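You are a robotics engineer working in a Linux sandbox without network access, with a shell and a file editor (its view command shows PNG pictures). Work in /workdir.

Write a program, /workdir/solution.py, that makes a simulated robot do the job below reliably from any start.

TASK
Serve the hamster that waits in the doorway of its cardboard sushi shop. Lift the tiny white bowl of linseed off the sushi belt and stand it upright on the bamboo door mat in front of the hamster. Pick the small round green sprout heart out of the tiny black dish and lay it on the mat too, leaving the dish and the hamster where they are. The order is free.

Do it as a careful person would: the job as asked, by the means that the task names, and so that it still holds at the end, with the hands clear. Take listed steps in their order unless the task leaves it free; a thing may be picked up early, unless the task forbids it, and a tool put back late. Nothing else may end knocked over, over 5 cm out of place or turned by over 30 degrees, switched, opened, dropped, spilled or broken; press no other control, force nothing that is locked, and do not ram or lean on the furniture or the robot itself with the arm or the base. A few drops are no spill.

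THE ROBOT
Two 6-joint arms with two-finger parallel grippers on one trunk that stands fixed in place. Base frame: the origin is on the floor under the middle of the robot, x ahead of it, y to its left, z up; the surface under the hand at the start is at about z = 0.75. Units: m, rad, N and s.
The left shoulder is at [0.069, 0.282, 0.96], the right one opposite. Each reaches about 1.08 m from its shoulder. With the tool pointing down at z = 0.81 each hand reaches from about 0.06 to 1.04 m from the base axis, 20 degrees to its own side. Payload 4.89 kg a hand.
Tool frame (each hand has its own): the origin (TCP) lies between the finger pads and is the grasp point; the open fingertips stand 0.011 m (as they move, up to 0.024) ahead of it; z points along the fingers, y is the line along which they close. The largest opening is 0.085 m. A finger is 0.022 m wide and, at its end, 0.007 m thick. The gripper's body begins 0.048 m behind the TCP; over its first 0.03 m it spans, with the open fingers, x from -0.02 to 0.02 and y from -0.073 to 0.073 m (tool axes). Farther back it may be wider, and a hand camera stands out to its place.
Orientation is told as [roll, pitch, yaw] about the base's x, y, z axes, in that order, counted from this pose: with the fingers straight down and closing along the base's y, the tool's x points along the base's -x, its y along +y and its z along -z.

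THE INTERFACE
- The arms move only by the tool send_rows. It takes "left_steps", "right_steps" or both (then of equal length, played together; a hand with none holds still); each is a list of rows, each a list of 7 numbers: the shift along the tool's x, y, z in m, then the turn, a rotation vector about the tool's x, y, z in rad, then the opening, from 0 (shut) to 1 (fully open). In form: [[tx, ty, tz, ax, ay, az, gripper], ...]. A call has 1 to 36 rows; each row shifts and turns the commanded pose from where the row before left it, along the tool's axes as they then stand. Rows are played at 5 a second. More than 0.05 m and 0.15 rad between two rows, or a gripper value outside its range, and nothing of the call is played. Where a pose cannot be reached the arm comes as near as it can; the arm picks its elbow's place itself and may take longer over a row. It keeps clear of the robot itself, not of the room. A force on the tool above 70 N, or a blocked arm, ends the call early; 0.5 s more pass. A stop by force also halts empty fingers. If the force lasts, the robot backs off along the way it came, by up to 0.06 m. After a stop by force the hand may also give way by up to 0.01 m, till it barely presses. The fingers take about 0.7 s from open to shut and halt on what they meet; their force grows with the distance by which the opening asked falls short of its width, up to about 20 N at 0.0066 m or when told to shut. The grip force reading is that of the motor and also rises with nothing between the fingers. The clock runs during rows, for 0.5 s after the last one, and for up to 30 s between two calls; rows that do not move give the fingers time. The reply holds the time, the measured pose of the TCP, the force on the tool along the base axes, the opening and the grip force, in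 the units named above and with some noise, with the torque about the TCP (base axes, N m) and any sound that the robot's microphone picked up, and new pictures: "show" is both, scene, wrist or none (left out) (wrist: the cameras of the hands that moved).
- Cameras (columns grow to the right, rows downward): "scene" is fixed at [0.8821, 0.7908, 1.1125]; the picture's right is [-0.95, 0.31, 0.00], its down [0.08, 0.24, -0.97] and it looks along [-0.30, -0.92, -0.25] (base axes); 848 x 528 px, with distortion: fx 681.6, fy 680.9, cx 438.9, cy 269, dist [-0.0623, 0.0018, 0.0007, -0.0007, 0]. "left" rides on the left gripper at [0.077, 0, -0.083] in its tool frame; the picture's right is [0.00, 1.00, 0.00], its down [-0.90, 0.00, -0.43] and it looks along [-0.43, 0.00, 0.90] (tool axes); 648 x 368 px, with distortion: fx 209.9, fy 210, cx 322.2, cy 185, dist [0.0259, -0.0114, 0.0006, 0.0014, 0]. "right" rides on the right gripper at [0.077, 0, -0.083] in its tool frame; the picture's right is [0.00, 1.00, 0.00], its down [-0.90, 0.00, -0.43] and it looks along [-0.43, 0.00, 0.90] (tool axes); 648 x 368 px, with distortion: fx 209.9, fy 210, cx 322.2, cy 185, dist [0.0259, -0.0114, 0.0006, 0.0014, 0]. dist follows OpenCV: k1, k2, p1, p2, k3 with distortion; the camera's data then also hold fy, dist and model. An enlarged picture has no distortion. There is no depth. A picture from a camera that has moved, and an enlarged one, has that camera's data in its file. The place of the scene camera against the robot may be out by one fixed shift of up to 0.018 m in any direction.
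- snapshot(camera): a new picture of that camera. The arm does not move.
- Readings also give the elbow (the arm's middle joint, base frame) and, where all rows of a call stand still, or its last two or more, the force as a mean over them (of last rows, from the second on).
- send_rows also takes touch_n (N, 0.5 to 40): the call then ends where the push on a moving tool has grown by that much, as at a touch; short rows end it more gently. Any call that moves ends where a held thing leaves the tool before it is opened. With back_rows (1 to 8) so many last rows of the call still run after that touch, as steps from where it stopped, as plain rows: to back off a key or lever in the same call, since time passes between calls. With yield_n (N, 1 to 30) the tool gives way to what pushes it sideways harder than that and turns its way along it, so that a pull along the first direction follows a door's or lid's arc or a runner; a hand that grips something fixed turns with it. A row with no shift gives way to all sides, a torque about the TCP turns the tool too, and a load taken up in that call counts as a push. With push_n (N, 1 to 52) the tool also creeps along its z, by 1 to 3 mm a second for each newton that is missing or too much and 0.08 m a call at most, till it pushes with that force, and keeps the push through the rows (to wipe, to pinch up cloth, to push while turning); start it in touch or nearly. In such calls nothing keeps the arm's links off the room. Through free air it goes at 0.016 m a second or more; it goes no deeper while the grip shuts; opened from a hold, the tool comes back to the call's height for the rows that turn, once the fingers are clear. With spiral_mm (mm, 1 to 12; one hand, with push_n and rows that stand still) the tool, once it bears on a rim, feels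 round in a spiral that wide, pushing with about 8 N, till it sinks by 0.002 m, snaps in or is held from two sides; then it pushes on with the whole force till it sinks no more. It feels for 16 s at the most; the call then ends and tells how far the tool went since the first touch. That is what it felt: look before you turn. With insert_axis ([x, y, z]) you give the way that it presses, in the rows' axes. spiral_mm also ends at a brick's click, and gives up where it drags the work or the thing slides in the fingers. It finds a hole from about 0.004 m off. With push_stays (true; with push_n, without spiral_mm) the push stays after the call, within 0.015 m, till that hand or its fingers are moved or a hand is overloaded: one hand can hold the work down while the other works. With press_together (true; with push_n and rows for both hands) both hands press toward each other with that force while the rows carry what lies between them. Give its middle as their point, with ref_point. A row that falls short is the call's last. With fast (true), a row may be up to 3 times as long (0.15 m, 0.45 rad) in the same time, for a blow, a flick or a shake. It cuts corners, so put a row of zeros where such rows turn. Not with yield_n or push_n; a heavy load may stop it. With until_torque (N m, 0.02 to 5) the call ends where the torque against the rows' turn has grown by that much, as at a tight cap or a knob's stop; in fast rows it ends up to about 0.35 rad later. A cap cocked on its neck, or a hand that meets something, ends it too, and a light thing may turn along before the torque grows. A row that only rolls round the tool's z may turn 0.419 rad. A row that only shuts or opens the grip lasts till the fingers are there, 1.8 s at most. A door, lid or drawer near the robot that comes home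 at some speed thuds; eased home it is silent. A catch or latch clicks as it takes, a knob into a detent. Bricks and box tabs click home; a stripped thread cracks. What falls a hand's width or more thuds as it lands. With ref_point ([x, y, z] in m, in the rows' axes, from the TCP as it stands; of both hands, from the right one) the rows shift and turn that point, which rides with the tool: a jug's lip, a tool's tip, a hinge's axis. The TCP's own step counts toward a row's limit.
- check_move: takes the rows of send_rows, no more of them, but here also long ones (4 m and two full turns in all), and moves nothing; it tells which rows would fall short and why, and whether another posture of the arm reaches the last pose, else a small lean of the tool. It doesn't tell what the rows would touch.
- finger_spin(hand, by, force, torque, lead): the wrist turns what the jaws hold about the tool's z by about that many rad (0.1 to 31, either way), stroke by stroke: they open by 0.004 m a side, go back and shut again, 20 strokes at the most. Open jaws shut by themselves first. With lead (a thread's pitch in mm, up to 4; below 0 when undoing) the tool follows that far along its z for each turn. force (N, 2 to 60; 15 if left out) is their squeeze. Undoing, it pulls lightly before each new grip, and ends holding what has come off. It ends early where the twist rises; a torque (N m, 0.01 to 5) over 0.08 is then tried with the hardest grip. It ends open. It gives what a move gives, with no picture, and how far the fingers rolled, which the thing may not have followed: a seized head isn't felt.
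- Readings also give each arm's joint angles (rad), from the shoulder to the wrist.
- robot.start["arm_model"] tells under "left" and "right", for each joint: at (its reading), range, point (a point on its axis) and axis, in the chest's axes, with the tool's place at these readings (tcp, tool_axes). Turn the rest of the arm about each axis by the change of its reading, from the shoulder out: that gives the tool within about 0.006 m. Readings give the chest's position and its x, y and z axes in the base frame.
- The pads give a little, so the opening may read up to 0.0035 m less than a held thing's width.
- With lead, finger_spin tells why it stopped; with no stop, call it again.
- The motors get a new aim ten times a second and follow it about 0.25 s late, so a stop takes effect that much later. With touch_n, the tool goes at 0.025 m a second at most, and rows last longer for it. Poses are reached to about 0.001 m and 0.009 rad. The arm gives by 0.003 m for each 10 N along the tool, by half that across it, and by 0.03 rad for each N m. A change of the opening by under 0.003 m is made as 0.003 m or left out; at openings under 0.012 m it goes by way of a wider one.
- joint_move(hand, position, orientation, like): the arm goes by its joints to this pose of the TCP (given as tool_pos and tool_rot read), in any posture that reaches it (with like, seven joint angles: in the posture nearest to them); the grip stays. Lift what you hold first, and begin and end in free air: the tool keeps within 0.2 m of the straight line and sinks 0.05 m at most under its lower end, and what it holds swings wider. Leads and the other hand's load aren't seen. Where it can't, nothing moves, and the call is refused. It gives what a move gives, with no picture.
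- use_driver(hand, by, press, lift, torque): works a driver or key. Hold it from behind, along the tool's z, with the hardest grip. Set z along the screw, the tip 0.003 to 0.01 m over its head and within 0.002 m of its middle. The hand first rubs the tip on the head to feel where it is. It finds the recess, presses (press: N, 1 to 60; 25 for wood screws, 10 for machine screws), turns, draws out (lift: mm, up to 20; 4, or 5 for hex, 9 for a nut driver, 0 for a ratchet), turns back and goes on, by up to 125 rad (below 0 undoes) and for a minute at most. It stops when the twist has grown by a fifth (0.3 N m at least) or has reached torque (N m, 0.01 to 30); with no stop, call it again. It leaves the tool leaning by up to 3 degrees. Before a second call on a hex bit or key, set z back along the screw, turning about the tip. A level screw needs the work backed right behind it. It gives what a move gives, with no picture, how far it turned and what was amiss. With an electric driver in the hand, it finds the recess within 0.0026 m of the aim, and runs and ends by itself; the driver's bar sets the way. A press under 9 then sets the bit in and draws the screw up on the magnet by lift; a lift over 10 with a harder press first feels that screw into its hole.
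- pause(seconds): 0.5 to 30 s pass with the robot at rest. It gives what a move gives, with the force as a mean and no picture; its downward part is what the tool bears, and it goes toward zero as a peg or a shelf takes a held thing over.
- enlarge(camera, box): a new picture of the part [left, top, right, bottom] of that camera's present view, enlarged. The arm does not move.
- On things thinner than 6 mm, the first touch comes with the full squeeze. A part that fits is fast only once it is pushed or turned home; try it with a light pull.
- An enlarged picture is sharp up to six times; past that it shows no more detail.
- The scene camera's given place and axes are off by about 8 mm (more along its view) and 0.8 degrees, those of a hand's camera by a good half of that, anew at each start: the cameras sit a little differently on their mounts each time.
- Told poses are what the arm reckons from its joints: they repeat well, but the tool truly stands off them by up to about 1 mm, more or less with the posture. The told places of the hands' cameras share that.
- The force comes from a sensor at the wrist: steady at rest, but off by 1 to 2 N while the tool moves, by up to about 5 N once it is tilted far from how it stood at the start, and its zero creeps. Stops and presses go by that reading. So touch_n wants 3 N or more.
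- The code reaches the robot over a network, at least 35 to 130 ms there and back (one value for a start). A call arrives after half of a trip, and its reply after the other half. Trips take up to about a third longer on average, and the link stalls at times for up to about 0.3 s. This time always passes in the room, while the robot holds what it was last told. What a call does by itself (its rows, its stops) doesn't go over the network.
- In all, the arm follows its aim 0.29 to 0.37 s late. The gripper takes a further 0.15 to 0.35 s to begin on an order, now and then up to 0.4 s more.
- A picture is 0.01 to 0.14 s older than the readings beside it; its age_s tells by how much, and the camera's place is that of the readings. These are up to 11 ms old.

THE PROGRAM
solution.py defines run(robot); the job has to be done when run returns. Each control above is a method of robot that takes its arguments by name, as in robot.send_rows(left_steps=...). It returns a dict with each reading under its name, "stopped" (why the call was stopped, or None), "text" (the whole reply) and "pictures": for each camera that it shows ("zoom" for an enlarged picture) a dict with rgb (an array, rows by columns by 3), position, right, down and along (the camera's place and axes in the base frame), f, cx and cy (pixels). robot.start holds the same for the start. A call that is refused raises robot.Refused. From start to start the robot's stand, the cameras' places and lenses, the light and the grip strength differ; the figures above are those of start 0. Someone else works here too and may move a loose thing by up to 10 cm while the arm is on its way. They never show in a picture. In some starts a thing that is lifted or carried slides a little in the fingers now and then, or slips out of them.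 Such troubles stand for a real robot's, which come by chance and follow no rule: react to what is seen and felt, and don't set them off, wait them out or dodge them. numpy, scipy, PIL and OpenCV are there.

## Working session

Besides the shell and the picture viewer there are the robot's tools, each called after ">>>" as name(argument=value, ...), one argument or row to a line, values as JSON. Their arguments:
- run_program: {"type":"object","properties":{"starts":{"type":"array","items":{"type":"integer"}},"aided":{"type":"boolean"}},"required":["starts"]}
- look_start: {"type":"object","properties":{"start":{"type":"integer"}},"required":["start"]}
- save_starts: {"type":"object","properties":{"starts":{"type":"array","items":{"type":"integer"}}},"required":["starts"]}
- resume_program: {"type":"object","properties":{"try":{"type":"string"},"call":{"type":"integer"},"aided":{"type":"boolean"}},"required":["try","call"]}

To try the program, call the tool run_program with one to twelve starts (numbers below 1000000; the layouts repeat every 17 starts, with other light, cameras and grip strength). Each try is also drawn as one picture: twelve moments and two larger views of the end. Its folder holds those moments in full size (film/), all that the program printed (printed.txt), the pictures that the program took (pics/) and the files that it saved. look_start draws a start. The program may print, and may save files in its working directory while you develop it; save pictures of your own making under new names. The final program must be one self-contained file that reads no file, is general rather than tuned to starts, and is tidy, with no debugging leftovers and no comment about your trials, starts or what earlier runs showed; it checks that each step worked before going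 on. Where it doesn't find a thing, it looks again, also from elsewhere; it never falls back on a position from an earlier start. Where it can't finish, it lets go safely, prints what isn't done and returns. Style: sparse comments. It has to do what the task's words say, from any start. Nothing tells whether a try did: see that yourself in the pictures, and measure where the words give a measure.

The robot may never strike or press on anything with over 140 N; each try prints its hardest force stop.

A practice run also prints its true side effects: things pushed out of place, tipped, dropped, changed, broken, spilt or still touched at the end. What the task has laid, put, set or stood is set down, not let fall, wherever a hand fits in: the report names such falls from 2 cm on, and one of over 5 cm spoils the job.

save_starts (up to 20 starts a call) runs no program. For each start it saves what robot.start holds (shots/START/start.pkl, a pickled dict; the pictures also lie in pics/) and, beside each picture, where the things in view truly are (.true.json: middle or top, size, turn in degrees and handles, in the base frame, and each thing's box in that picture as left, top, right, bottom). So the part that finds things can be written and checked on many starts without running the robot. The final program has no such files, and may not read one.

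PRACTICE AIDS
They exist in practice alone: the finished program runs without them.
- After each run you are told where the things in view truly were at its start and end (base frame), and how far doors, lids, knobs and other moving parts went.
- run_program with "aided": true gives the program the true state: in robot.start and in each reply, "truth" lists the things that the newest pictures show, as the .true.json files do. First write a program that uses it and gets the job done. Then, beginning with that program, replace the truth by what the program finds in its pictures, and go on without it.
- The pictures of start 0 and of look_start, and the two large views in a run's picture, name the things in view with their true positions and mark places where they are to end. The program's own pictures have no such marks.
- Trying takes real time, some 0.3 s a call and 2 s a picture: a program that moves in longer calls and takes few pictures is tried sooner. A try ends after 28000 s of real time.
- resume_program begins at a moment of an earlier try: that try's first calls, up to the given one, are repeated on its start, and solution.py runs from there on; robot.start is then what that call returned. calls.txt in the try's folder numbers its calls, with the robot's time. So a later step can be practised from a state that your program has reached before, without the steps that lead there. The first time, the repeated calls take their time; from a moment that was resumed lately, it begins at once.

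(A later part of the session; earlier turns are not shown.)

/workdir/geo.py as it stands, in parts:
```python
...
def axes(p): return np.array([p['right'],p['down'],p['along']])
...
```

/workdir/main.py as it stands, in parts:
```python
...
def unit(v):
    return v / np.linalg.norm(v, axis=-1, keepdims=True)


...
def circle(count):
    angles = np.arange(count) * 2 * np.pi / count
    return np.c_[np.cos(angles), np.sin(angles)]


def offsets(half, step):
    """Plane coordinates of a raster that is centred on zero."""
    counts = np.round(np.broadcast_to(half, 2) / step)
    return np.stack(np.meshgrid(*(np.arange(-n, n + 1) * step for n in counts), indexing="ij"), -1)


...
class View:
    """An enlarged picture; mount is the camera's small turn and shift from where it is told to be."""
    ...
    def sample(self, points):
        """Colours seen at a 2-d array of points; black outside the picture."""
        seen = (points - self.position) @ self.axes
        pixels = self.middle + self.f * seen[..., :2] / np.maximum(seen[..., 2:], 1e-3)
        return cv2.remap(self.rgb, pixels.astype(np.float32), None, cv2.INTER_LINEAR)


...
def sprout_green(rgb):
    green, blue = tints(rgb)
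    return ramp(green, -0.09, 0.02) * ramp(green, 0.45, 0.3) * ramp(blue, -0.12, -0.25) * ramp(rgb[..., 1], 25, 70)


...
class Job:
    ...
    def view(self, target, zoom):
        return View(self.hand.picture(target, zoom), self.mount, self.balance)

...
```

View /workdir/runs/009_start0/film.png

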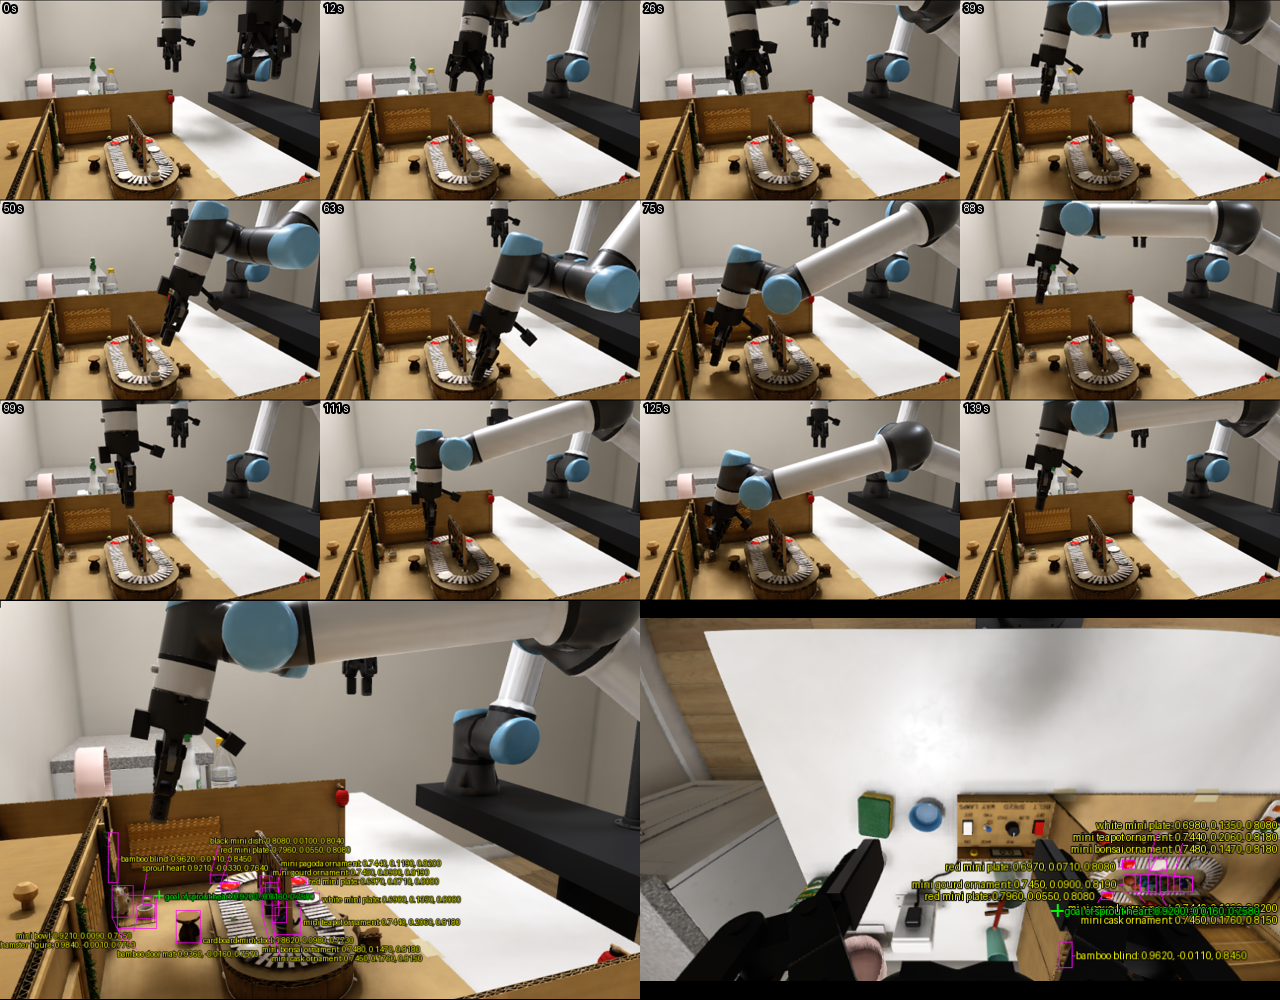

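>>> run_program(
  starts=[2,17,18,19,20,21,22,23],
  aided=true,
)

```text
start 2: the program ran to its end; ended at 136 s after 162 calls; force stops 0; side effects: none; picture: runs/010_start2/film.png
truly, at the start (base frame, m): mini bowl middle [0.789, 0.338, 0.813], turned -90.0 degrees; bamboo door mat top [0.97, 0.034, 0.758], turned -90.0 degrees; sprout heart middle [0.858, 0.059, 0.809], turned -90.0 degrees; lap reset button middle [0.714, -0.216, 0.814], slid to -0.0 (shut 0.0, open 0.002); direction lever middle [0.654, -0.19, 0.814], turned to -24.0 degrees (shut -24.0, open 24.0); lantern switch middle [0.662, -0.23, 0.798], turned to -11.0 degrees (shut -11.0, open 11.0); speed dial middle [0.662, -0.137, 0.802], turned to 0.0 degrees (shut -120.0, open 120.0); belt switch middle [0.662, -0.082, 0.798], turned to -11.0 degrees (shut -11.0, open 11.0); dusting brush middle [0.83, -0.148, 0.831], turned -91.0 degrees; lid middle [0.78, -0.46, 0.96], turned -90.0 degrees; water dish middle [0.65, -0.32, 0.765], turned -90.0 degrees; brush pot middle [0.83, -0.13, 0.793], turned -90.0 degrees; belt switch box cord middle [0.82, -0.292, 0.76]; belt switch box plug middle [0.897, -0.355, 0.835], turned -90.0 degrees; water bottle middle [0.78, -0.46, 0.856], turned -90.0 degrees; sponge middle [0.65, -0.43, 0.766]
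truly, at the end (base frame, m): mini bowl middle [0.972, 0.059, 0.765], turned -89.0 degrees; bamboo door mat top [0.97, 0.034, 0.758], turned -90.0 degrees; sprout heart middle [0.97, 0.018, 0.764], turned -104.0 degrees; red mini plate middle [0.846, 0.105, 0.808], turned -84.0 degrees; black mini dish middle [0.858, 0.06, 0.804], turned -90.0 degrees; bamboo blind middle [1.012, 0.039, 0.845], turned to -0.0 degrees (shut 0.0, open 185.0); cardboard mini stool middle [0.912, 0.148, 0.773], turned -65.0 degrees; mini gourd ornament middle [0.795, 0.14, 0.819], turned -90.0 degrees; mini pagoda ornament middle [0.794, 0.169, 0.82], turned -95.0 degrees; mini bonsai ornament middle [0.798, 0.197, 0.818], turned -96.0 degrees; mini cask ornament middle [0.795, 0.226, 0.815], turned -102.0 degrees; red mini plate middle [0.747, 0.121, 0.808], turned -82.0 degrees; bamboo door mat middle [0.986, 0.034, 0.757], turned -90.0 degrees; hamster figure middle [1.034, 0.049, 0.779], turned -90.0 degrees; white mini plate middle [0.748, 0.185, 0.808], turned -90.0 degrees; mini teapot ornament middle [0.794, 0.256, 0.818], turned -112.0 degrees
truly, parts that move: lap reset button slides from 0 (shut) to 2 (open) mm: -0 at the start, -0 to -0 on the way, -0 at the end; direction lever turns from -24 (shut) to 24 (open) degrees: -24 at the start, -24 to -24 on the way, -24 at the end; lantern switch turns from -11 (shut) to 11 (open) degrees: -11 at the start, -11 to -11 on the way, -11 at the end; speed dial turns from -120 (shut) to 120 (open) degrees: 0 at the start, 0 to 0 on the way, 0 at the end; belt switch turns from -11 (shut) to 11 (open) degrees: -11 at the start, -11 to -11 on the way, -11 at the end; bamboo blind turns from 0 (shut) to 185 (open) degrees: -0 at the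 start, -0 to -0 on the way, -0 at the end
Done: the bowl of linseed is on the mat.
Done: the sprout heart is on the mat.

start 17: the program ran to its end; ended at 137 s after 156 calls; force stops 0; side effects: none; picture: runs/010_start17/film.png
truly, at the start (base frame, m): mini bowl middle [0.739, 0.288, 0.813], turned -90.0 degrees; bamboo door mat top [0.92, -0.016, 0.758], turned -90.0 degrees; sprout heart middle [0.808, 0.009, 0.809], turned -90.0 degrees; dried chicken shred middle [0.697, 0.216, 0.809], turned -42.0 degrees; chequered mini plate middle [0.697, 0.216, 0.808], turned -70.0 degrees; direction lever middle [0.604, -0.24, 0.814], turned to -24.0 degrees (shut -24.0, open 24.0); carrot cube middle [0.612, 0.39, 0.765], turned -109.0 degrees; broccoli floret middle [0.637, 0.395, 0.766], turned -98.0 degrees; carrot cube middle [0.584, 0.397, 0.765], turned -93.0 degrees; speed dial middle [0.612, -0.187, 0.802], turned to 0.0 degrees (shut -120.0, open 120.0); cardboard mini stool middle [0.636, 0.204, 0.77], turned -88.0 degrees; mini sushi roll middle [0.612, 0.419, 0.765], turned -114.0 degrees; mini teapot ornament middle [0.744, 0.206, 0.818], turned -112.0 degrees; lap reset button middle [0.664, -0.266, 0.814], slid to -0.0 (shut 0.0, open 0.002); mini sushi roll middle [0.582, 0.432, 0.765], turned -69.0 degrees; lantern switch middle [0.612, -0.28, 0.798], turned to -11.0 degrees (shut -11.0, open 11.0)
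truly, at the end (base frame, m): mini bowl middle [0.922, 0.006, 0.765], turned -86.0 degrees; bamboo door mat top [0.92, -0.016, 0.758], turned -90.0 degrees; sprout heart middle [0.921, -0.034, 0.764], turned -105.0 degrees; bamboo blind middle [0.962, -0.011, 0.845], turned to -0.0 degrees (shut 0.0, open 185.0); red mini plate middle [0.796, 0.055, 0.808], turned -84.0 degrees; black mini dish middle [0.808, 0.01, 0.804], turned -90.0 degrees; cardboard mini stool middle [0.862, 0.098, 0.773], turned -65.0 degrees; cress sprig middle [0.806, 0.163, 0.807], turned -25.0 degrees; mini gourd ornament middle [0.745, 0.09, 0.819], turned -90.0 degrees; mini pagoda ornament middle [0.744, 0.119, 0.82], turned -95.0 degrees; hamster figure middle [0.984, -0.001, 0.779], turned -90.0 degrees; mini bonsai ornament middle [0.748, 0.147, 0.818], turned -96.0 degrees; bamboo door mat middle [0.936, -0.016, 0.757], turned -90.0 degrees; mini cask ornament middle [0.745, 0.176, 0.815], turned -102.0 degrees; red mini plate middle [0.697, 0.071, 0.808], turned -82.0 degrees; mini teapot ornament middle [0.744, 0.206, 0.818], turned -112.0 degrees
truly, parts that move: direction lever turns from -24 (shut) to 24 (open) degrees: -24 at the start, -24 to -24 on the way, -24 at the end; speed dial turns from -120 (shut) to 120 (open) degrees: 0 at the start, 0 to 0 on the way, 0 at the end; lap reset button slides from 0 (shut) to 2 (open) mm: -0 at the start, -0 to -0 on the way, -0 at the end; lantern switch turns from -11 (shut) to 11 (open) degrees: -11 at the start, -11 to -11 on the way, -11 at the end; bamboo blind turns from 0 (shut) to 185 (open) degrees: -0 at the start, -0 to -0 on the way, -0 at the end
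Done: the bowl of linseed is on the mat.
Done: the sprout heart is on the mat.

start 18: the program ran to its end; ended at 173 s after 211 calls; force stops 0; side effects: none; picture: runs/010_start18/film.png
truly, at the start (base frame, m): mini bowl middle [0.739, 0.338, 0.813], turned -90.0 degrees; bamboo door mat top [0.92, 0.034, 0.758], turned -90.0 degrees; sprout heart middle [0.808, 0.059, 0.809], turned -90.0 degrees; direction lever middle [0.604, -0.19, 0.814], turned to -24.0 degrees (shut -24.0, open 24.0); lap reset button middle [0.664, -0.216, 0.814], slid to -0.0 (shut 0.0, open 0.002); speed dial middle [0.612, -0.137, 0.802], turned to 0.0 degrees (shut -120.0, open 120.0); lantern switch middle [0.612, -0.23, 0.798], turned to -11.0 degrees (shut -11.0, open 11.0); belt switch middle [0.612, -0.082, 0.798], turned to -11.0 degrees (shut -11.0, open 11.0); dusting brush middle [0.78, -0.148, 0.831], turned -91.0 degrees; brush pot middle [0.78, -0.13, 0.793], turned -90.0 degrees; lid middle [0.73, -0.46, 0.96], turned -90.0 degrees; water dish middle [0.6, -0.32, 0.765], turned -90.0 degrees; carrot cube middle [0.612, 0.44, 0.765], turned -109.0 degrees; carrot cube middle [0.584, 0.447, 0.765], turned -93.0 degrees; belt switch box cord middle [0.77, -0.292, 0.76]; mini sushi roll middle [0.612, 0.469, 0.765], turned -114.0 degrees
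truly, at the end (base frame, m): mini bowl middle [0.924, 0.054, 0.765], turned -74.0 degrees; bamboo door mat top [0.92, 0.034, 0.758], turned -90.0 degrees; sprout heart middle [0.92, 0.01, 0.764], turned -119.0 degrees; bamboo blind middle [0.962, 0.039, 0.845], turned to -0.0 degrees (shut 0.0, open 185.0); red mini plate middle [0.796, 0.105, 0.808], turned -84.0 degrees; black mini dish middle [0.809, 0.062, 0.804], turned -92.0 degrees; cardboard mini stool middle [0.862, 0.148, 0.773], turned -65.0 degrees; cress sprig middle [0.806, 0.213, 0.807], turned -25.0 degrees; mini gourd ornament middle [0.745, 0.14, 0.819], turned -90.0 degrees; mini pagoda ornament middle [0.744, 0.169, 0.82], turned -95.0 degrees; hamster figure middle [0.984, 0.049, 0.779], turned -90.0 degrees; mini bonsai ornament middle [0.748, 0.197, 0.818], turned -96.0 degrees; bamboo door mat middle [0.936, 0.034, 0.757], turned -90.0 degrees; mini cask ornament middle [0.745, 0.226, 0.815], turned -102.0 degrees; red mini plate middle [0.697, 0.121, 0.808], turned -82.0 degrees; mini teapot ornament middle [0.744, 0.256, 0.818], turned -112.0 degrees
truly, parts that move: direction lever turns from -24 (shut) to 24 (open) degrees: -24 at the start, -24 to -24 on the way, -24 at the end; lap reset button slides from 0 (shut) to 2 (open) mm: -0 at the start, -0 to -0 on the way, -0 at the end; speed dial turns from -120 (shut) to 120 (open) degrees: 0 at the start, 0 to 0 on the way, 0 at the end; lantern switch turns from -11 (shut) to 11 (open) degrees: -11 at the start, -11 to -11 on the way, -11 at the end; belt switch turns from -11 (shut) to 11 (open) degrees: -11 at the start, -11 to -11 on the way, -11 at the end; bamboo blind turns from 0 (shut) to 185 (open) degrees: -0 at the start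, -0 to -0 on the way, -0 at the end
Done: the bowl of linseed is on the mat.
Done: the sprout heart is on the mat.

start 19: the program ran to its end; ended at 132 s after 158 calls; force stops 0; side effects: none; picture: runs/010_start19/film.png
truly, at the start (base frame, m): mini bowl middle [0.789, 0.338, 0.813], turned -90.0 degrees; bamboo door mat top [0.97, 0.034, 0.758], turned -90.0 degrees; sprout heart middle [0.858, 0.059, 0.809], turned -90.0 degrees; direction lever middle [0.654, -0.19, 0.814], turned to -24.0 degrees (shut -24.0, open 24.0); speed dial middle [0.662, -0.137, 0.802], turned to 0.0 degrees (shut -120.0, open 120.0); belt switch middle [0.662, -0.082, 0.798], turned to -11.0 degrees (shut -11.0, open 11.0); lantern switch middle [0.662, -0.23, 0.798], turned to -11.0 degrees (shut -11.0, open 11.0); lap reset button middle [0.714, -0.216, 0.814], slid to -0.0 (shut 0.0, open 0.002); cardboard mini stool middle [0.686, 0.254, 0.77], turned -88.0 degrees; dried chicken shred middle [0.747, 0.266, 0.809], turned -42.0 degrees; chequered mini plate middle [0.747, 0.266, 0.808], turned -70.0 degrees; carrot cube middle [0.634, 0.447, 0.765], turned -93.0 degrees; white mini plate middle [0.748, 0.185, 0.808], turned -90.0 degrees; carrot cube middle [0.662, 0.44, 0.765], turned -109.0 degrees; white mini saucer middle [0.706, 0.225, 0.757], turned -90.0 degrees; mini sushi roll middle [0.633, 0.482, 0.765], turned -69.0 degrees
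truly, at the end (base frame, m): mini bowl middle [0.972, 0.058, 0.765], turned -89.0 degrees; bamboo door mat top [0.97, 0.034, 0.758], turned -90.0 degrees; sprout heart middle [0.973, 0.017, 0.764], turned -103.0 degrees; bamboo blind middle [1.012, 0.039, 0.845], turned to -0.0 degrees (shut 0.0, open 185.0); red mini plate middle [0.846, 0.105, 0.808], turned -84.0 degrees; black mini dish middle [0.859, 0.06, 0.804], turned -90.0 degrees; cardboard mini stool middle [0.912, 0.148, 0.773], turned -65.0 degrees; cress sprig middle [0.856, 0.213, 0.807], turned -25.0 degrees; mini gourd ornament middle [0.795, 0.14, 0.819], turned -90.0 degrees; mini pagoda ornament middle [0.794, 0.169, 0.82], turned -95.0 degrees; hamster figure middle [1.034, 0.049, 0.779], turned -90.0 degrees; mini bonsai ornament middle [0.798, 0.197, 0.818], turned -96.0 degrees; bamboo door mat middle [0.986, 0.034, 0.757], turned -90.0 degrees; mini cask ornament middle [0.795, 0.226, 0.815], turned -102.0 degrees; red mini plate middle [0.747, 0.121, 0.808], turned -82.0 degrees; mini teapot ornament middle [0.794, 0.256, 0.818], turned -112.0 degrees
truly, parts that move: direction lever turns from -24 (shut) to 24 (open) degrees: -24 at the start, -24 to -24 on the way, -24 at the end; speed dial turns from -120 (shut) to 120 (open) degrees: 0 at the start, 0 to 0 on the way, 0 at the end; belt switch turns from -11 (shut) to 11 (open) degrees: -11 at the start, -11 to -11 on the way, -11 at the end; lantern switch turns from -11 (shut) to 11 (open) degrees: -11 at the start, -11 to -11 on the way, -11 at the end; lap reset button slides from 0 (shut) to 2 (open) mm: -0 at the start, -0 to -0 on the way, -0 at the end; bamboo blind turns from 0 (shut) to 185 (open) degrees: -0 at the start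, -0 to -0 on the way, -0 at the end
Done: the bowl of linseed is on the mat.
Done: the sprout heart is on the mat.

start 20: the program ran to its end; ended at 141 s after 189 calls; force stops 0; side effects: none; picture: runs/010_start20/film.png
truly, at the start (base frame, m): mini bowl middle [0.739, 0.288, 0.813], turned -90.0 degrees; bamboo door mat top [0.92, -0.016, 0.758], turned -90.0 degrees; sprout heart middle [0.808, 0.009, 0.809], turned -90.0 degrees; direction lever middle [0.604, -0.24, 0.814], turned to -24.0 degrees (shut -24.0, open 24.0); speed dial middle [0.612, -0.187, 0.802], turned to 0.0 degrees (shut -120.0, open 120.0); dried chicken shred middle [0.697, 0.216, 0.809], turned -42.0 degrees; chequered mini plate middle [0.697, 0.216, 0.808], turned -70.0 degrees; carrot cube middle [0.584, 0.397, 0.765], turned -93.0 degrees; belt switch middle [0.612, -0.132, 0.798], turned to -11.0 degrees (shut -11.0, open 11.0); carrot cube middle [0.612, 0.39, 0.765], turned -109.0 degrees; cardboard mini stool middle [0.636, 0.204, 0.77], turned -88.0 degrees; broccoli floret middle [0.637, 0.395, 0.766], turned -98.0 degrees; mini sushi roll middle [0.612, 0.419, 0.765], turned -114.0 degrees; mini sushi roll middle [0.582, 0.432, 0.765], turned -69.0 degrees; lantern switch middle [0.612, -0.28, 0.798], turned to -11.0 degrees (shut -11.0, open 11.0); lap reset button middle [0.664, -0.266, 0.814], slid to -0.0 (shut 0.0, open 0.002)
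truly, at the end (base frame, m): mini bowl middle [0.924, 0.01, 0.765], turned -89.0 degrees; bamboo door mat top [0.92, -0.016, 0.758], turned -90.0 degrees; sprout heart middle [0.922, -0.034, 0.764], turned -105.0 degrees; bamboo blind middle [0.962, -0.011, 0.845], turned to -0.0 degrees (shut 0.0, open 185.0); red mini plate middle [0.796, 0.055, 0.808], turned -84.0 degrees; black mini dish middle [0.808, 0.01, 0.804], turned -90.0 degrees; cardboard mini stool middle [0.862, 0.098, 0.773], turned -65.0 degrees; cress sprig middle [0.806, 0.163, 0.807], turned -25.0 degrees; mini gourd ornament middle [0.745, 0.09, 0.819], turned -90.0 degrees; mini pagoda ornament middle [0.744, 0.119, 0.82], turned -95.0 degrees; hamster figure middle [0.984, -0.001, 0.779], turned -90.0 degrees; mini bonsai ornament middle [0.748, 0.147, 0.818], turned -96.0 degrees; bamboo door mat middle [0.936, -0.016, 0.757], turned -90.0 degrees; mini cask ornament middle [0.745, 0.176, 0.815], turned -102.0 degrees; red mini plate middle [0.697, 0.071, 0.808], turned -82.0 degrees; mini teapot ornament middle [0.744, 0.206, 0.818], turned -112.0 degrees
truly, parts that move: direction lever turns from -24 (shut) to 24 (open) degrees: -24 at the start, -24 to -24 on the way, -24 at the end; speed dial turns from -120 (shut) to 120 (open) degrees: 0 at the start, 0 to 0 on the way, 0 at the end; belt switch turns from -11 (shut) to 11 (open) degrees: -11 at the start, -11 to -11 on the way, -11 at the end; lantern switch turns from -11 (shut) to 11 (open) degrees: -11 at the start, -11 to -11 on the way, -11 at the end; lap reset button slides from 0 (shut) to 2 (open) mm: -0 at the start, -0 to -0 on the way, -0 at the end; bamboo blind turns from 0 (shut) to 185 (open) degrees: -0 at the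 start, -0 to -0 on the way, -0 at the end
Done: the bowl of linseed is on the mat.
Done: the sprout heart is on the mat.

start 21: the program ran to its end; ended at 209 s after 281 calls; force stops 0; side effects: none; picture: runs/010_start21/film.png
truly, at the start (base frame, m): mini bowl middle [0.739, 0.338, 0.813], turned -90.0 degrees; bamboo door mat top [0.92, 0.034, 0.758], turned -90.0 degrees; sprout heart middle [0.808, 0.059, 0.809], turned -90.0 degrees; speed dial middle [0.612, -0.137, 0.802], turned to 0.0 degrees (shut -120.0, open 120.0); belt switch middle [0.612, -0.082, 0.798], turned to -11.0 degrees (shut -11.0, open 11.0); direction lever middle [0.604, -0.19, 0.814], turned to -24.0 degrees (shut -24.0, open 24.0); lap reset button middle [0.664, -0.216, 0.814], slid to -0.0 (shut 0.0, open 0.002); dried chicken shred middle [0.697, 0.266, 0.809], turned -42.0 degrees; chequered mini plate middle [0.697, 0.266, 0.808], turned -70.0 degrees; lantern switch middle [0.612, -0.23, 0.798], turned to -11.0 degrees (shut -11.0, open 11.0); mini teapot ornament middle [0.744, 0.256, 0.818], turned -112.0 degrees; cardboard mini stool middle [0.636, 0.254, 0.77], turned -88.0 degrees; mini cask ornament middle [0.745, 0.226, 0.815], turned -102.0 degrees; white mini plate middle [0.698, 0.185, 0.808], turned -90.0 degrees; carrot cube middle [0.612, 0.44, 0.765], turned -109.0 degrees; carrot cube middle [0.584, 0.447, 0.765], turned -93.0 degrees
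truly, at the end (base frame, m): mini bowl middle [0.924, 0.062, 0.765], turned -74.0 degrees; bamboo door mat top [0.92, 0.034, 0.758], turned -90.0 degrees; sprout heart middle [0.921, 0.025, 0.764], turned -90.0 degrees; bamboo blind middle [0.962, 0.039, 0.845], turned to -0.0 degrees (shut 0.0, open 185.0); black mini dish middle [0.808, 0.06, 0.804], turned -90.0 degrees; red mini plate middle [0.796, 0.105, 0.808], turned -84.0 degrees; hamster figure middle [0.984, 0.049, 0.779], turned -90.0 degrees; bamboo door mat middle [0.936, 0.034, 0.757], turned -90.0 degrees; cardboard mini stool middle [0.862, 0.148, 0.773], turned -65.0 degrees; mini gourd ornament middle [0.745, 0.14, 0.819], turned -90.0 degrees; mini pagoda ornament middle [0.744, 0.169, 0.82], turned -95.0 degrees; dusting brush middle [0.78, -0.148, 0.831], turned -91.0 degrees; red mini plate middle [0.697, 0.121, 0.808], turned -82.0 degrees; mini bonsai ornament middle [0.748, 0.197, 0.818], turned -96.0 degrees; chew stick middle [0.865, -0.13, 0.755], turned -96.0 degrees; brush pot middle [0.78, -0.13, 0.793], turned -90.0 degrees
truly, parts that move: speed dial turns from -120 (shut) to 120 (open) degrees: 0 at the start, 0 to 0 on the way, 0 at the end; belt switch turns from -11 (shut) to 11 (open) degrees: -11 at the start, -11 to -11 on the way, -11 at the end; direction lever turns from -24 (shut) to 24 (open) degrees: -24 at the start, -24 to -24 on the way, -24 at the end; lap reset button slides from 0 (shut) to 2 (open) mm: -0 at the start, -0 to -0 on the way, -0 at the end; lantern switch turns from -11 (shut) to 11 (open) degrees: -11 at the start, -11 to -11 on the way, -11 at the end; bamboo blind turns from 0 (shut) to 185 (open) degrees: -0 at the start, -0 to -0 on the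 way, -0 at the end; bedroom lid turns from 0 (shut) to 105 (open) degrees: -0 at the start, -0 to -0 on the way, -0 at the end
Done: the bowl of linseed is on the mat.
Done: the sprout heart is on the mat.

start 22: the program ran to its end; ended at 130 s after 161 calls; force stops 0; side effects: none; picture: runs/010_start22/film.png
truly, at the start (base frame, m): mini bowl middle [0.789, 0.338, 0.813], turned -90.0 degrees; bamboo door mat top [0.97, 0.034, 0.758], turned -90.0 degrees; sprout heart middle [0.858, 0.059, 0.809], turned -90.0 degrees; dried chicken shred middle [0.747, 0.266, 0.809], turned -42.0 degrees; chequered mini plate middle [0.747, 0.266, 0.808], turned -70.0 degrees; carrot cube middle [0.662, 0.44, 0.765], turned -109.0 degrees; carrot cube middle [0.634, 0.447, 0.765], turned -93.0 degrees; broccoli floret middle [0.687, 0.445, 0.766], turned -98.0 degrees; mini sushi roll middle [0.662, 0.469, 0.765], turned -114.0 degrees; mini sushi roll middle [0.633, 0.482, 0.765], turned -69.0 degrees; cardboard mini stool middle [0.686, 0.254, 0.77], turned -88.0 degrees; cucumber slice middle [0.688, 0.48, 0.762], turned -111.0 degrees; egg mini sushi middle [0.663, 0.501, 0.765], turned -96.0 degrees; mini teapot ornament middle [0.794, 0.256, 0.818], turned -112.0 degrees; food tray middle [0.662, 0.492, 0.761], turned -90.0 degrees; egg mini sushi middle [0.633, 0.514, 0.765], turned -105.0 degrees
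truly, at the end (base frame, m): mini bowl middle [0.973, 0.058, 0.765], turned -88.0 degrees; bamboo door mat top [0.97, 0.034, 0.758], turned -90.0 degrees; sprout heart middle [0.974, 0.015, 0.764], turned -104.0 degrees; bamboo blind middle [1.012, 0.039, 0.845], turned to -0.0 degrees (shut 0.0, open 185.0); red mini plate middle [0.846, 0.105, 0.808], turned -84.0 degrees; black mini dish middle [0.858, 0.06, 0.804], turned -90.0 degrees; cardboard mini stool middle [0.912, 0.148, 0.773], turned -65.0 degrees; mini gourd ornament middle [0.795, 0.14, 0.819], turned -90.0 degrees; mini pagoda ornament middle [0.794, 0.169, 0.82], turned -95.0 degrees; hamster figure middle [1.034, 0.049, 0.779], turned -90.0 degrees; mini bonsai ornament middle [0.798, 0.197, 0.818], turned -96.0 degrees; bamboo door mat middle [0.986, 0.034, 0.757], turned -90.0 degrees; mini cask ornament middle [0.795, 0.226, 0.815], turned -102.0 degrees; red mini plate middle [0.747, 0.121, 0.808], turned -82.0 degrees; mini teapot ornament middle [0.794, 0.256, 0.818], turned -112.0 degrees; white mini plate middle [0.748, 0.185, 0.808], turned -90.0 degrees
truly, parts that move: bamboo blind turns from 0 (shut) to 185 (open) degrees: -0 at the start, -0 to -0 on the way, -0 at the end
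Done: the bowl of linseed is on the mat.
Done: the sprout heart is on the mat.

start 23: the program ran to its end; ended at 311 s after 482 calls; force stops 0; side effects: none; picture: runs/010_start23/film.png
truly, at the start (base frame, m): mini bowl middle [0.739, 0.288, 0.813], turned -90.0 degrees; bamboo door mat top [0.92, -0.016, 0.758], turned -90.0 degrees; sprout heart middle [0.808, 0.01, 0.809], turned -90.0 degrees; broccoli floret middle [0.637, 0.395, 0.766], turned -98.0 degrees; carrot cube middle [0.612, 0.39, 0.765], turned -109.0 degrees; mini sushi roll middle [0.612, 0.419, 0.765], turned -114.0 degrees; cucumber slice middle [0.637, 0.43, 0.762], turned -111.0 degrees; broccoli floret middle [0.642, 0.46, 0.766], turned -89.0 degrees; egg mini sushi middle [0.613, 0.451, 0.765], turned -96.0 degrees; carrot cube middle [0.584, 0.397, 0.765], turned -93.0 degrees; mini sushi roll middle [0.582, 0.432, 0.765], turned -69.0 degrees; food tray middle [0.612, 0.442, 0.761], turned -90.0 degrees; dried chicken shred middle [0.697, 0.216, 0.809], turned -42.0 degrees; carrot mini sushi middle [0.61, 0.484, 0.765], turned -101.0 degrees; chequered mini plate middle [0.697, 0.216, 0.808], turned -70.0 degrees; egg mini sushi middle [0.583, 0.464, 0.765], turned -105.0 degrees
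truly, at the end (base frame, m): mini bowl middle [0.923, 0.005, 0.765], turned -87.0 degrees; bamboo door mat top [0.92, -0.016, 0.758], turned -90.0 degrees; sprout heart middle [0.921, -0.034, 0.764], turned -106.0 degrees; white mini plate middle [0.8, 0.252, 0.808], turned -90.0 degrees; bedroom lid middle [1.059, 0.341, 0.929], turned to -0.0 degrees (shut 0.0, open 105.0); broccoli floret middle [0.642, 0.46, 0.766], turned -89.0 degrees; cucumber slice middle [0.637, 0.43, 0.762], turned -111.0 degrees; broccoli floret middle [0.637, 0.395, 0.766], turned -98.0 degrees; cucumber slice middle [0.64, 0.494, 0.762], turned -103.0 degrees; mini teapot ornament middle [0.744, 0.206, 0.818], turned -112.0 degrees; egg mini sushi middle [0.613, 0.451, 0.765], turned -96.0 degrees; mini sushi roll middle [0.612, 0.419, 0.765], turned -114.0 degrees; food tray middle [0.612, 0.442, 0.761], turned -90.0 degrees; carrot mini sushi middle [0.61, 0.484, 0.765], turned -101.0 degrees; carrot cube middle [0.612, 0.39, 0.765], turned -109.0 degrees; dried chicken shred middle [0.697, 0.216, 0.809], turned -42.0 degrees
truly, parts that move: direction lever turns from -24 (shut) to 24 (open) degrees: -24 at the start, -24 to -24 on the way, -24 at the end; bamboo blind turns from 0 (shut) to 185 (open) degrees: -0 at the start, -0 to -0 on the way, -0 at the end; belt switch turns from -11 (shut) to 11 (open) degrees: -11 at the start, -11 to -11 on the way, -11 at the end; speed dial turns from -120 (shut) to 120 (open) degrees: 0 at the start, 0 to 0 on the way, 0 at the end; bedroom lid turns from 0 (shut) to 105 (open) degrees: -0 at the start, -0 to -0 on the way, -0 at the end
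Done: the bowl of linseed is on the mat.
Not done: the sprout heart is not on the mat.
```

```bash
cd /workdir
for s in 18 21 23; do echo == $s; grep -v "short\|best_match\|hamster\| rows 5 touch" runs/010_start$s/log.txt | sed 's/ cpu.*//; s/array//g' | cut -c1-150 | awk '{ if (NR>3) print }' | head -60 | grep -v "_pose\|travel True"; done
```

```text
== 18
  49.4 fit    mini bowl 3 q0.77 [739.8 337.2 811.9] err [ 0.8 -0.8 -1.1]
  49.4 sight the bowl of linseed True [739.8 337.2 812.1] err [ 0.8 -0.8 -0.9] served False dish False
  52.1 fit    mini bowl 2 q0.82 [739.8 337.5 812.1] err [ 0.8 -0.5 -0.9]
  60.2    rows 5  [733.3 339.4 849.5] F [-0.4, -0.2, -1.1] w 0.0247 24.6  
  60.2 pick the bowl of linseed True offset [ 0.5 -0.5 -1.3]
  68.4    rows 36  [908.4 153.7 799.5] F [-0.1, 0.5, -0.8] w 0.0247 24.9  
  71.6    rows 13  [917.   52.7 807.5] F [-0.1, 0.4, -0.6] w 0.0247 24.8  
  75.4    rows 7 touch [917.2  53.  785.7] F [0.0, 0.1, 2.0] w 0.0247 25.3  
  78.3 place the bowl of linseed True [924.   51.8 762.6] err [ 1.  -2.2 -2.4]
  85.3 fit    mini bowl 3 q0.77 [924.5  53.  763.2] err [ 1.5 -1.  -1.8]
  85.3 sight the bowl of linseed True [924.5  53.  764.1] err [ 1.5 -1.  -0.9] served True dish False
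  91.2 fit    sprout heart 3 q0.74 [809.6  57.  803. ] err [ 1.6 -2.  -6. ]
  91.2 sight the sprout heart False  served False dish False
  96.4 fit    sprout heart 3 q0.81 [809.   59.1 803.8] err [ 1.   0.1 -5.2]
  96.4 sight the sprout heart True [809.   59.1 808.1] err [ 1.   0.1 -0.9] served False dish True
 102.9 fit    sprout heart 3 q0.75 [809.8  58.7 804. ] err [ 1.8 -0.3 -5. ]
 102.9 sight the sprout heart True [809.8  58.7 808.1] err [ 1.8 -0.3 -0.9] served False dish True
 106.0 fit    sprout heart 2 q0.62 [806.6  60.3 808.1] err [-1.4  1.3 -0.9]
 114.2    rows 5  [809.6  59.3 846.8] F [0.1, -0.6, -0.4] w 0.0113 18.8  
 114.2 pick the sprout heart True offset [ 0.6 -0.7 -1.6]
 116.1    rows 3 touch [809.6  59.1 835.3] F [-0.1, -1.0, 0.0] w 0.0113 19.4  
 118.3    rows 7 touch [809.9  58.9 830.5] F [0.2, -0.9, 1.3] w 0.0113 19.3 stopped in row 7 (left hand): the force on the tool changed by as much as 
 121.2 place the sprout heart False [809.1  58.  806.1] err [ 1.1 -2.  -2.9]
 126.5 fit    sprout heart 3 q0.82 [809.6  60.4 802.3] err [ 1.6  0.4 -6.7]
 126.5 sight the sprout heart False [809.1  58.  806.1] err [ 1.1 -2.  -2.9] served False dish True
 131.7 fit    sprout heart 3 q0.81 [809.5  60.  802.5] err [ 1.5  0.  -6.5]
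 131.7 sight the sprout heart False [809.1  58.  806.1] err [ 1.1 -2.  -2.9] served False dish True
 136.6 fit    sprout heart 3 q0.79 [809.4  60.8 804.2] err [ 1.4  0.8 -4.8]
 136.6 sight the sprout heart True [809.4  60.8 808.1] err [ 1.4  0.8 -0.9] served False dish True
 143.1 fit    sprout heart 3 q0.73 [810.2  59.7 803.7] err [ 2.2 -0.3 -5.3]
 143.1 sight the sprout heart True [810.2  59.7 808.1] err [ 2.2 -0.3 -0.9] served False dish True
 146.2 fit    sprout heart 2 q0.50 [807.   61.2 808.1] err [-1.   1.2 -0.9]
 153.6    rows 5  [808.4  59.4 846.6] F [-0.3, -0.6, -0.6] w 0.0108 19.5  
 153.6 pick the sprout heart True offset [-0.6 -0.1 -1.6]
 157.6    rows 13  [909.8  15.2 805.7] F [-0.8, -0.6, -1.3] w 0.0108 20.2  
 158.7 fit    mini bowl 2 q0.81 [924.1  53.  764.1] err [ 1.1 -1.  -0.9]
 162.5    rows 7 touch [909.8  15.1 785.3] F [-1.3, -0.4, 2.1] w 0.0108 20.4  
 163.7    TRUTH sprout heart [920.  10. 764.] moved [ 3. -2. -1.] tilt 0
 165.4 place the sprout heart True [918.9   9.9 761.8] err [-1.1 -0.1 -2.2]
 173.2 fit    mini bowl 3 q0.77 [924.2  53.9 764. ] err [ 0.2 -0.1 -1. ]
 173.2 sight the bowl of linseed True [924.2  53.9 764.1] err [ 0.2 -0.1 -0.9] served True dish True
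 173.2 fit    sprout heart 3 q0.63 [922.6   9.8 759.1] err [ 2.6 -0.2 -4.9]
 173.2 sight the sprout heart True [922.6   9.8 763.1] err [ 2.6 -0.2 -0.9] served True dish True
== 21
  51.0 fit    mini bowl 3 q0.77 [738.1 339.3 813. ] err [-0.9  1.3 -0. ]
  51.0 sight the bowl of linseed True [738.1 339.3 813.2] err [-0.9  1.3  0.2] served False dish False
  53.7 fit    mini bowl 2 q0.76 [738.4 339.2 813.2] err [-0.6  1.2  0.2]
  62.0    rows 5  [730.3 341.2 852. ] F [1.1, -0.6, -1.7] w 0.0244 18.4  
  62.0 pick the bowl of linseed True offset [-0.5 -0.1 -0.5]
  70.2    rows 36  [906.1 151.6 810.2] F [0.9, -0.4, -1.2] w 0.0244 18.5  
  73.3    rows 12  [914.2  61.2 810.4] F [0.4, -0.5, -0.5] w 0.0244 18.3  
  77.1    rows 7 touch [914.4  61.1 787.5] F [0.3, -1.2, -0.6] w 0.0244 18.9  
  80.3 place the bowl of linseed True [923.1  60.8 763.7] err [ 0.1 -0.2 -1.3]
  87.2 fit    mini bowl 3 q0.78 [922.8  62.5 764.9] err [-0.2  1.5 -0.1]
  87.2 sight the bowl of linseed True [922.8  62.5 765.2] err [-0.2  1.5  0.2] served True dish False
  93.0 fit    sprout heart 3 q0.78 [808.1  58.9 804.1] err [ 0.1 -0.1 -4.9]
  93.0 sight the sprout heart False  served False dish False
  98.4 fit    sprout heart 3 q0.83 [808.   60.9 803.4] err [ 0.   1.9 -5.6]
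  98.4 sight the sprout heart False  served False dish False
 105.0 sight the sprout heart False  served False dish False
 111.7 fit    sprout heart 3 q0.84 [809.5  60.6 803. ] err [ 1.5  1.6 -6. ]
 111.7 sight the sprout heart False  served False dish False
 117.3 sight the sprout heart False  served False dish False
 124.8 sight the sprout heart False  served False dish False
 132.0 sight the sprout heart False  served False dish False
 137.6 sight the sprout heart False  served False dish False
 146.0 fit    sprout heart 3 q0.83 [808.4  61.7 804.3] err [ 0.4  2.7 -4.7]
 146.0 sight the sprout heart True [808.4  61.7 809.2] err [0.4 2.7 0.2] served False dish True
 153.3 fit    sprout heart 3 q0.78 [808.4  60.9 804.8] err [ 0.4  1.9 -4.2]
 153.3 sight the sprout heart True [808.4  60.9 809.2] err [0.4 1.9 0.2] served False dish True
 157.4 fit    sprout heart 2 q0.74 [806.2  61.8 809.2] err [-1.8  2.8  0.2]
 165.7    rows 5  [807.   61.4 850. ] F [0.0, -0.3, -0.8] w 0.0099 9.4  
 165.7 pick the sprout heart True offset [ 0.2 -0.6 -0. ]
 169.5    rows 12  [910.7  26.  811. ] F [0.6, -1.0, -1.2] w 0.0099 9.3  
 170.6 fit    mini bowl 2 q0.70 [922.4  62.4 765.2] err [-0.6  1.4  0.2]
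 174.4    rows 7 touch [910.8  25.9 788.7] F [0.7, -0.8, 0.0] w 0.0099 9.6  
 175.7    TRUTH sprout heart [921.  25. 764.] moved [ 3. -1. -1.] tilt 0
 177.4 place the sprout heart True [918.2  24.9 762.7] err [-2.8 -0.1 -1.3]
 184.4 fit    mini bowl 3 q0.77 [922.8  63.4 765. ] err [-1.2  1.4 -0. ]
 184.4 sight the bowl of linseed True [922.8  63.4 765.2] err [-1.2  1.4  0.2] served True dish True
 184.4 fit    sprout heart 3 q0.70 [922.6  26.5 759. ] err [ 1.6  1.5 -5. ]
 184.4 sight the sprout heart False [918.2  24.9 762.7] err [-2.8 -0.1 -1.3] served False dish True
 190.5 fit    sprout heart 3 q0.69 [923.   26.6 759.2] err [ 2.   1.6 -4.8]
 190.5 sight the sprout heart False [918.2  24.9 762.7] err [-2.8 -0.1 -1.3] served False dish True
 196.2 fit    sprout heart 3 q0.71 [922.5  25.8 757.8] err [ 1.5  0.8 -6.2]
 196.2 sight the sprout heart False [918.2  24.9 762.7] err [-2.8 -0.1 -1.3] served False dish True
 201.8 fit    sprout heart 3 q0.65 [920.7  25.6 762.3] err [-0.3  0.6 -1.7]
 201.8 sight the sprout heart True [920.7  25.6 764.2] err [-0.3  0.6  0.2] served True dish True
 208.6 fit    mini bowl 3 q0.78 [922.8  63.6 765.3] err [-1.2  1.6  0.3]
 208.6 sight the bowl of linseed True [922.8  63.6 765.2] err [-1.2  1.6  0.2] served True dish True
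 208.6 fit    sprout heart 3 q0.69 [922.4  26.8 759.9] err [ 1.4  1.8 -4.1]
 208.6 sight the sprout heart True [922.4  26.8 764.2] err [1.4 1.8 0.2] served True dish True
== 23
  40.8 sight the bowl of linseed True [739.4 288.  813. ] err [ 0.4  0.  -0. ] served False dish False
  47.6 fit    mini bowl 3 q0.75 [739.1 288.3 812.8] err [ 0.1  0.3 -0.2]
  47.6 sight the bowl of linseed True [739.1 288.3 813. ] err [ 0.1  0.3 -0. ] served False dish False
  50.3 fit    mini bowl 2 q0.77 [739.3 288.5 813. ] err [ 0.3  0.5 -0. ]
  58.4    rows 5  [731.7 290.2 850.8] F [0.6, 0.8, 0.4] w 0.025 19.2  
  58.4 pick the bowl of linseed True offset [ 0.3  0.1 -0.9]
  66.8    rows 36  [907.  101.2 810. ] F [0.1, 0.9, 0.5] w 0.025 18.4  
  69.3    rows 9  [915.3   4.3 808.6] F [0.2, 0.7, 0.2] w 0.0243 19.0  
  73.1    rows 7 touch [915.9   4.3 787.3] F [-0.1, 0.8, 3.6] w 0.0243 18.6  
  76.1 place the bowl of linseed True [923.    2.8 763.5] err [-0.  -2.2 -1.5]
  82.9 fit    mini bowl 3 q0.74 [923.1   5.5 765.8] err [0.1 0.5 0.8]
  82.9 sight the bowl of linseed True [923.1   5.5 765. ] err [ 0.1  0.5 -0. ] served True dish False
  88.8 fit    sprout heart 3 q0.84 [808.6   8.1 803.5] err [ 0.6 -1.9 -5.5]
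  88.8 sight the sprout heart False  served False dish False
  94.0 fit    sprout heart 3 q0.88 [808.5  10.  804.1] err [ 0.5  0.  -4.9]
  94.0 sight the sprout heart True [808.5  10.  809. ] err [ 0.5  0.  -0. ] served False dish True
 100.4 fit    sprout heart 3 q0.79 [808.8  10.  805.2] err [ 0.8  0.  -3.8]
 100.4 sight the sprout heart True [808.8  10.  809. ] err [ 0.8  0.  -0. ] served False dish True
 103.5 fit    sprout heart 2 q0.74 [806.7  11.2 809. ] err [-1.3  1.2 -0. ]
 111.2    rows 5  [807.7   9.3 847.9] F [-0.2, 0.1, -0.3] w 0.0115 12.8  
 111.2 pick the sprout heart True offset [ 0.2  0.6 -1.9]
 116.6    rows 20  [911.3 -30.8 807.6] F [0.7, 0.4, 0.7] w 0.0115 13.0  
 117.7 fit    mini bowl 2 q0.77 [923.3   5.6 765. ] err [ 0.3  0.6 -0. ]
 121.5    rows 7 touch [912.3 -31.3 785.9] F [-0.1, 0.7, 3.7] w 0.0115 13.0  
 122.8    TRUTH sprout heart [921. -34. 764.] moved [ 3. -2. -1.] tilt 0
 124.5 place the sprout heart True [918.1 -32.1 762.5] err [-2.9  1.9 -1.5]
 131.7 fit    mini bowl 3 q0.74 [924.2   5.5 764.2] err [ 1.2  0.5 -0.8]
 131.7 sight the bowl of linseed True [924.2   5.5 765. ] err [ 1.2  0.5 -0. ] served True dish True
 131.7 fit    sprout heart 3 q0.70 [923.6 -33.8 758.2] err [ 2.6  0.2 -5.8]
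 131.7 sight the sprout heart False [918.1 -32.1 762.5] err [-2.9  1.9 -1.5] served False dish True
 137.8 fit    sprout heart 3 q0.71 [924.  -33.5 758.2] err [ 3.   0.5 -5.8]
 137.8 sight the sprout heart False [918.1 -32.1 762.5] err [-2.9  1.9 -1.5] served False dish True
 143.6 fit    sprout heart 3 q0.68 [923.1 -34.  759.6] err [ 2.1 -0.  -4.4]
 143.6 sight the sprout heart True [923.1 -34.  764. ] err [ 2.1 -0.  -0. ] served True dish True
 149.6 fit    mini bowl 3 q0.75 [924.    5.5 764.8] err [ 1.   0.5 -0.2]
 149.6 sight the bowl of linseed True [924.    5.5 765. ] err [ 1.   0.5 -0. ] served True dish True
 149.6 fit    sprout heart 3 q0.69 [924.2 -33.9 757.4] err [ 3.2  0.1 -6.6]
 149.6 sight the sprout heart False [923.1 -34.  764. ] err [ 2.1 -0.  -0. ] served False dish True
 155.6 fit    sprout heart 3 q0.71 [923.6 -33.3 758.7] err [ 2.6  0.7 -5.3]
 155.6 sight the sprout heart False [923.1 -34.  764. ] err [ 2.1 -0.  -0. ] served False dish True
 161.4 fit    sprout heart 3 q0.70 [924.2 -34.6 757.9] err [ 3.2 -0.6 -6.1]
 161.4 sight the sprout heart False [923.1 -34.  764. ] err [ 2.1 -0.  -0. ] served False dish True
 167.5 fit    sprout heart 3 q0.69 [923.1 -35.9 757.7] err [ 2.1 -1.9 -6.3]
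 167.5 sight the sprout heart False [923.1 -34.  764. ] err [ 2.1 -0.  -0. ] served False dish True
 173.7 sight the sprout heart False [923.1 -34.  764. ] err [ 2.1 -0.  -0. ] served False dish True
 178.8 sight the sprout heart False [923.1 -34.  764. ] err [ 2.1 -0.  -0. ] served False dish True
 183.9 sight the sprout heart False [923.1 -34.  764. ] err [ 2.1 -0.  -0. ] served False dish True
 189.0 sight the sprout heart False [923.1 -34.  764. ] err [ 2.1 -0.  -0. ] served False dish True
 195.7 sight the sprout heart False [923.1 -34.  764. ] err [ 2.1 -0.  -0. ] served False dish True
 204.6 sight the sprout heart False [923.1 -34.  764. ] err [ 2.1 -0.  -0. ] served False dish True
 210.3 sight the sprout heart False [923.1 -34.  764. ] err [ 2.1 -0.  -0. ] served False dish True
 215.4 sight the sprout heart False [923.1 -34.  764. ] err [ 2.1 -0.  -0. ] served False dish True
 221.2 fit    sprout heart 3 q0.98 [637.7 429.6 765.1] err [-283.3  463.6    1.1]
```

```bash
cd /workdir; sed -n '/ 106.0 /,/ 121.2 /p' runs/010_start18/log.txt | uniq -c | cut -c1-170; sed -n '/ 157.4 /,/ 165.7 /p' runs/010_start21/log.txt | cut -c1-220
cat > dl.py <<'E'
import pickle,glob
from main import *
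from PIL import Image
np.set_printoptions(precision=1,suppress=True,linewidth=200)
def load(run):
    d=pickle.load(open(f'runs/{run}/pics.pkl','rb'))
    return d,[(t,View(p,d['mount'],d['balance']),K) for t,p,K in d['pics']]
def facing(view,c,half,step):
    s=unit(c-view.position); a=unit(np.cross(s,view.axes[:,0])); return view.sample(c+offsets(half,step)@np.array([a,np.cross(a,s)]))
def inview(v,c,m=30):
    s=(c-v.position)@v.axes; p=v.middle+v.f*s[:2]/s[2]; return m<p[0]<648-m and m<p[1]<372-m
def save(rows,name='view/a.png'):
    w=max(sum(i.shape[1] for i in r) for r in rows)
    Image.fromarray(np.clip(np.vstack([np.pad(np.hstack(r),((0,0),(0,w-sum(i.shape[1] for i in r)),(0,0))) for r in rows]),0,255).astype(np.uint8)).save(name)
E
cat > t3.py <<'E'
from dl import *
rows=[]
for run in ('009_start0','010_start18','010_start23'):
    d,P=load(run); r=[];m=[]
    for t,v,K in P[14:25]:
        c=K.get('sprout heart')
        if c is None or not inview(v,c): continue
        im=facing(v,c,.013,.0002); g=np.repeat(sprout_green(im)[...,None]*255,3,2); cv2.circle(g,(65,65),30,(255,0,0),1); cv2.putText(im,f'{t:.0f}',(2,12),0,.4,(0,255,255)); r.append(im); m.append(g)
    rows+=[r[:10],m[:10]]
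save(rows)
E
python t3.py
```

```text
      1  106.0 fit    sprout heart 2 q0.62 [806.6  60.3 808.1] err [-1.4  1.3 -0.9] cpu0.0
      1  107.8    rows 5 touch [809.5  59.4 838.9] F [0.2, -0.4, 0.4] w 0.0233 0.1  
      1  109.5    rows 5 touch [809.4  59.5 830.8] F [-0.1, -0.6, 0.2] w 0.0233 0.1  
      1  114.2    rows 5  [809.6  59.3 846.8] F [0.1, -0.6, -0.4] w 0.0113 18.8  
      1  114.2 pick the sprout heart True offset [ 0.6 -0.7 -1.6] cpu0.4
      1  114.2 seat_pose None cpu0.6
      1  116.1    rows 3 touch [809.6  59.1 835.3] F [-0.1, -1.0, 0.0] w 0.0113 19.4  
      1  118.3    rows 7 touch [809.9  58.9 830.5] F [0.2, -0.9, 1.3] w 0.0113 19.3 stopped in row 7 (left hand): the force on the tool changed by as much as was asked; t
      1  121.2 place the sprout heart False [809.1  58.  806.1] err [ 1.1 -2.  -2.9] cpu0.6
 157.4 fit    sprout heart 2 q0.74 [806.2  61.8 809.2] err [-1.8  2.8  0.2] cpu0.0
 159.1    rows 5 touch [807.3  61.8 840.8] F [0.3, 0.2, -0.6] w 0.0238 0.1  
 161.7    rows 5 touch [807.4  61.6 833.7] F [-0.2, -0.1, -0.9] w 0.0238 0.1  
 165.7    rows 5  [807.   61.4 850. ] F [0.0, -0.3, -0.8] w 0.0099 9.4  
```

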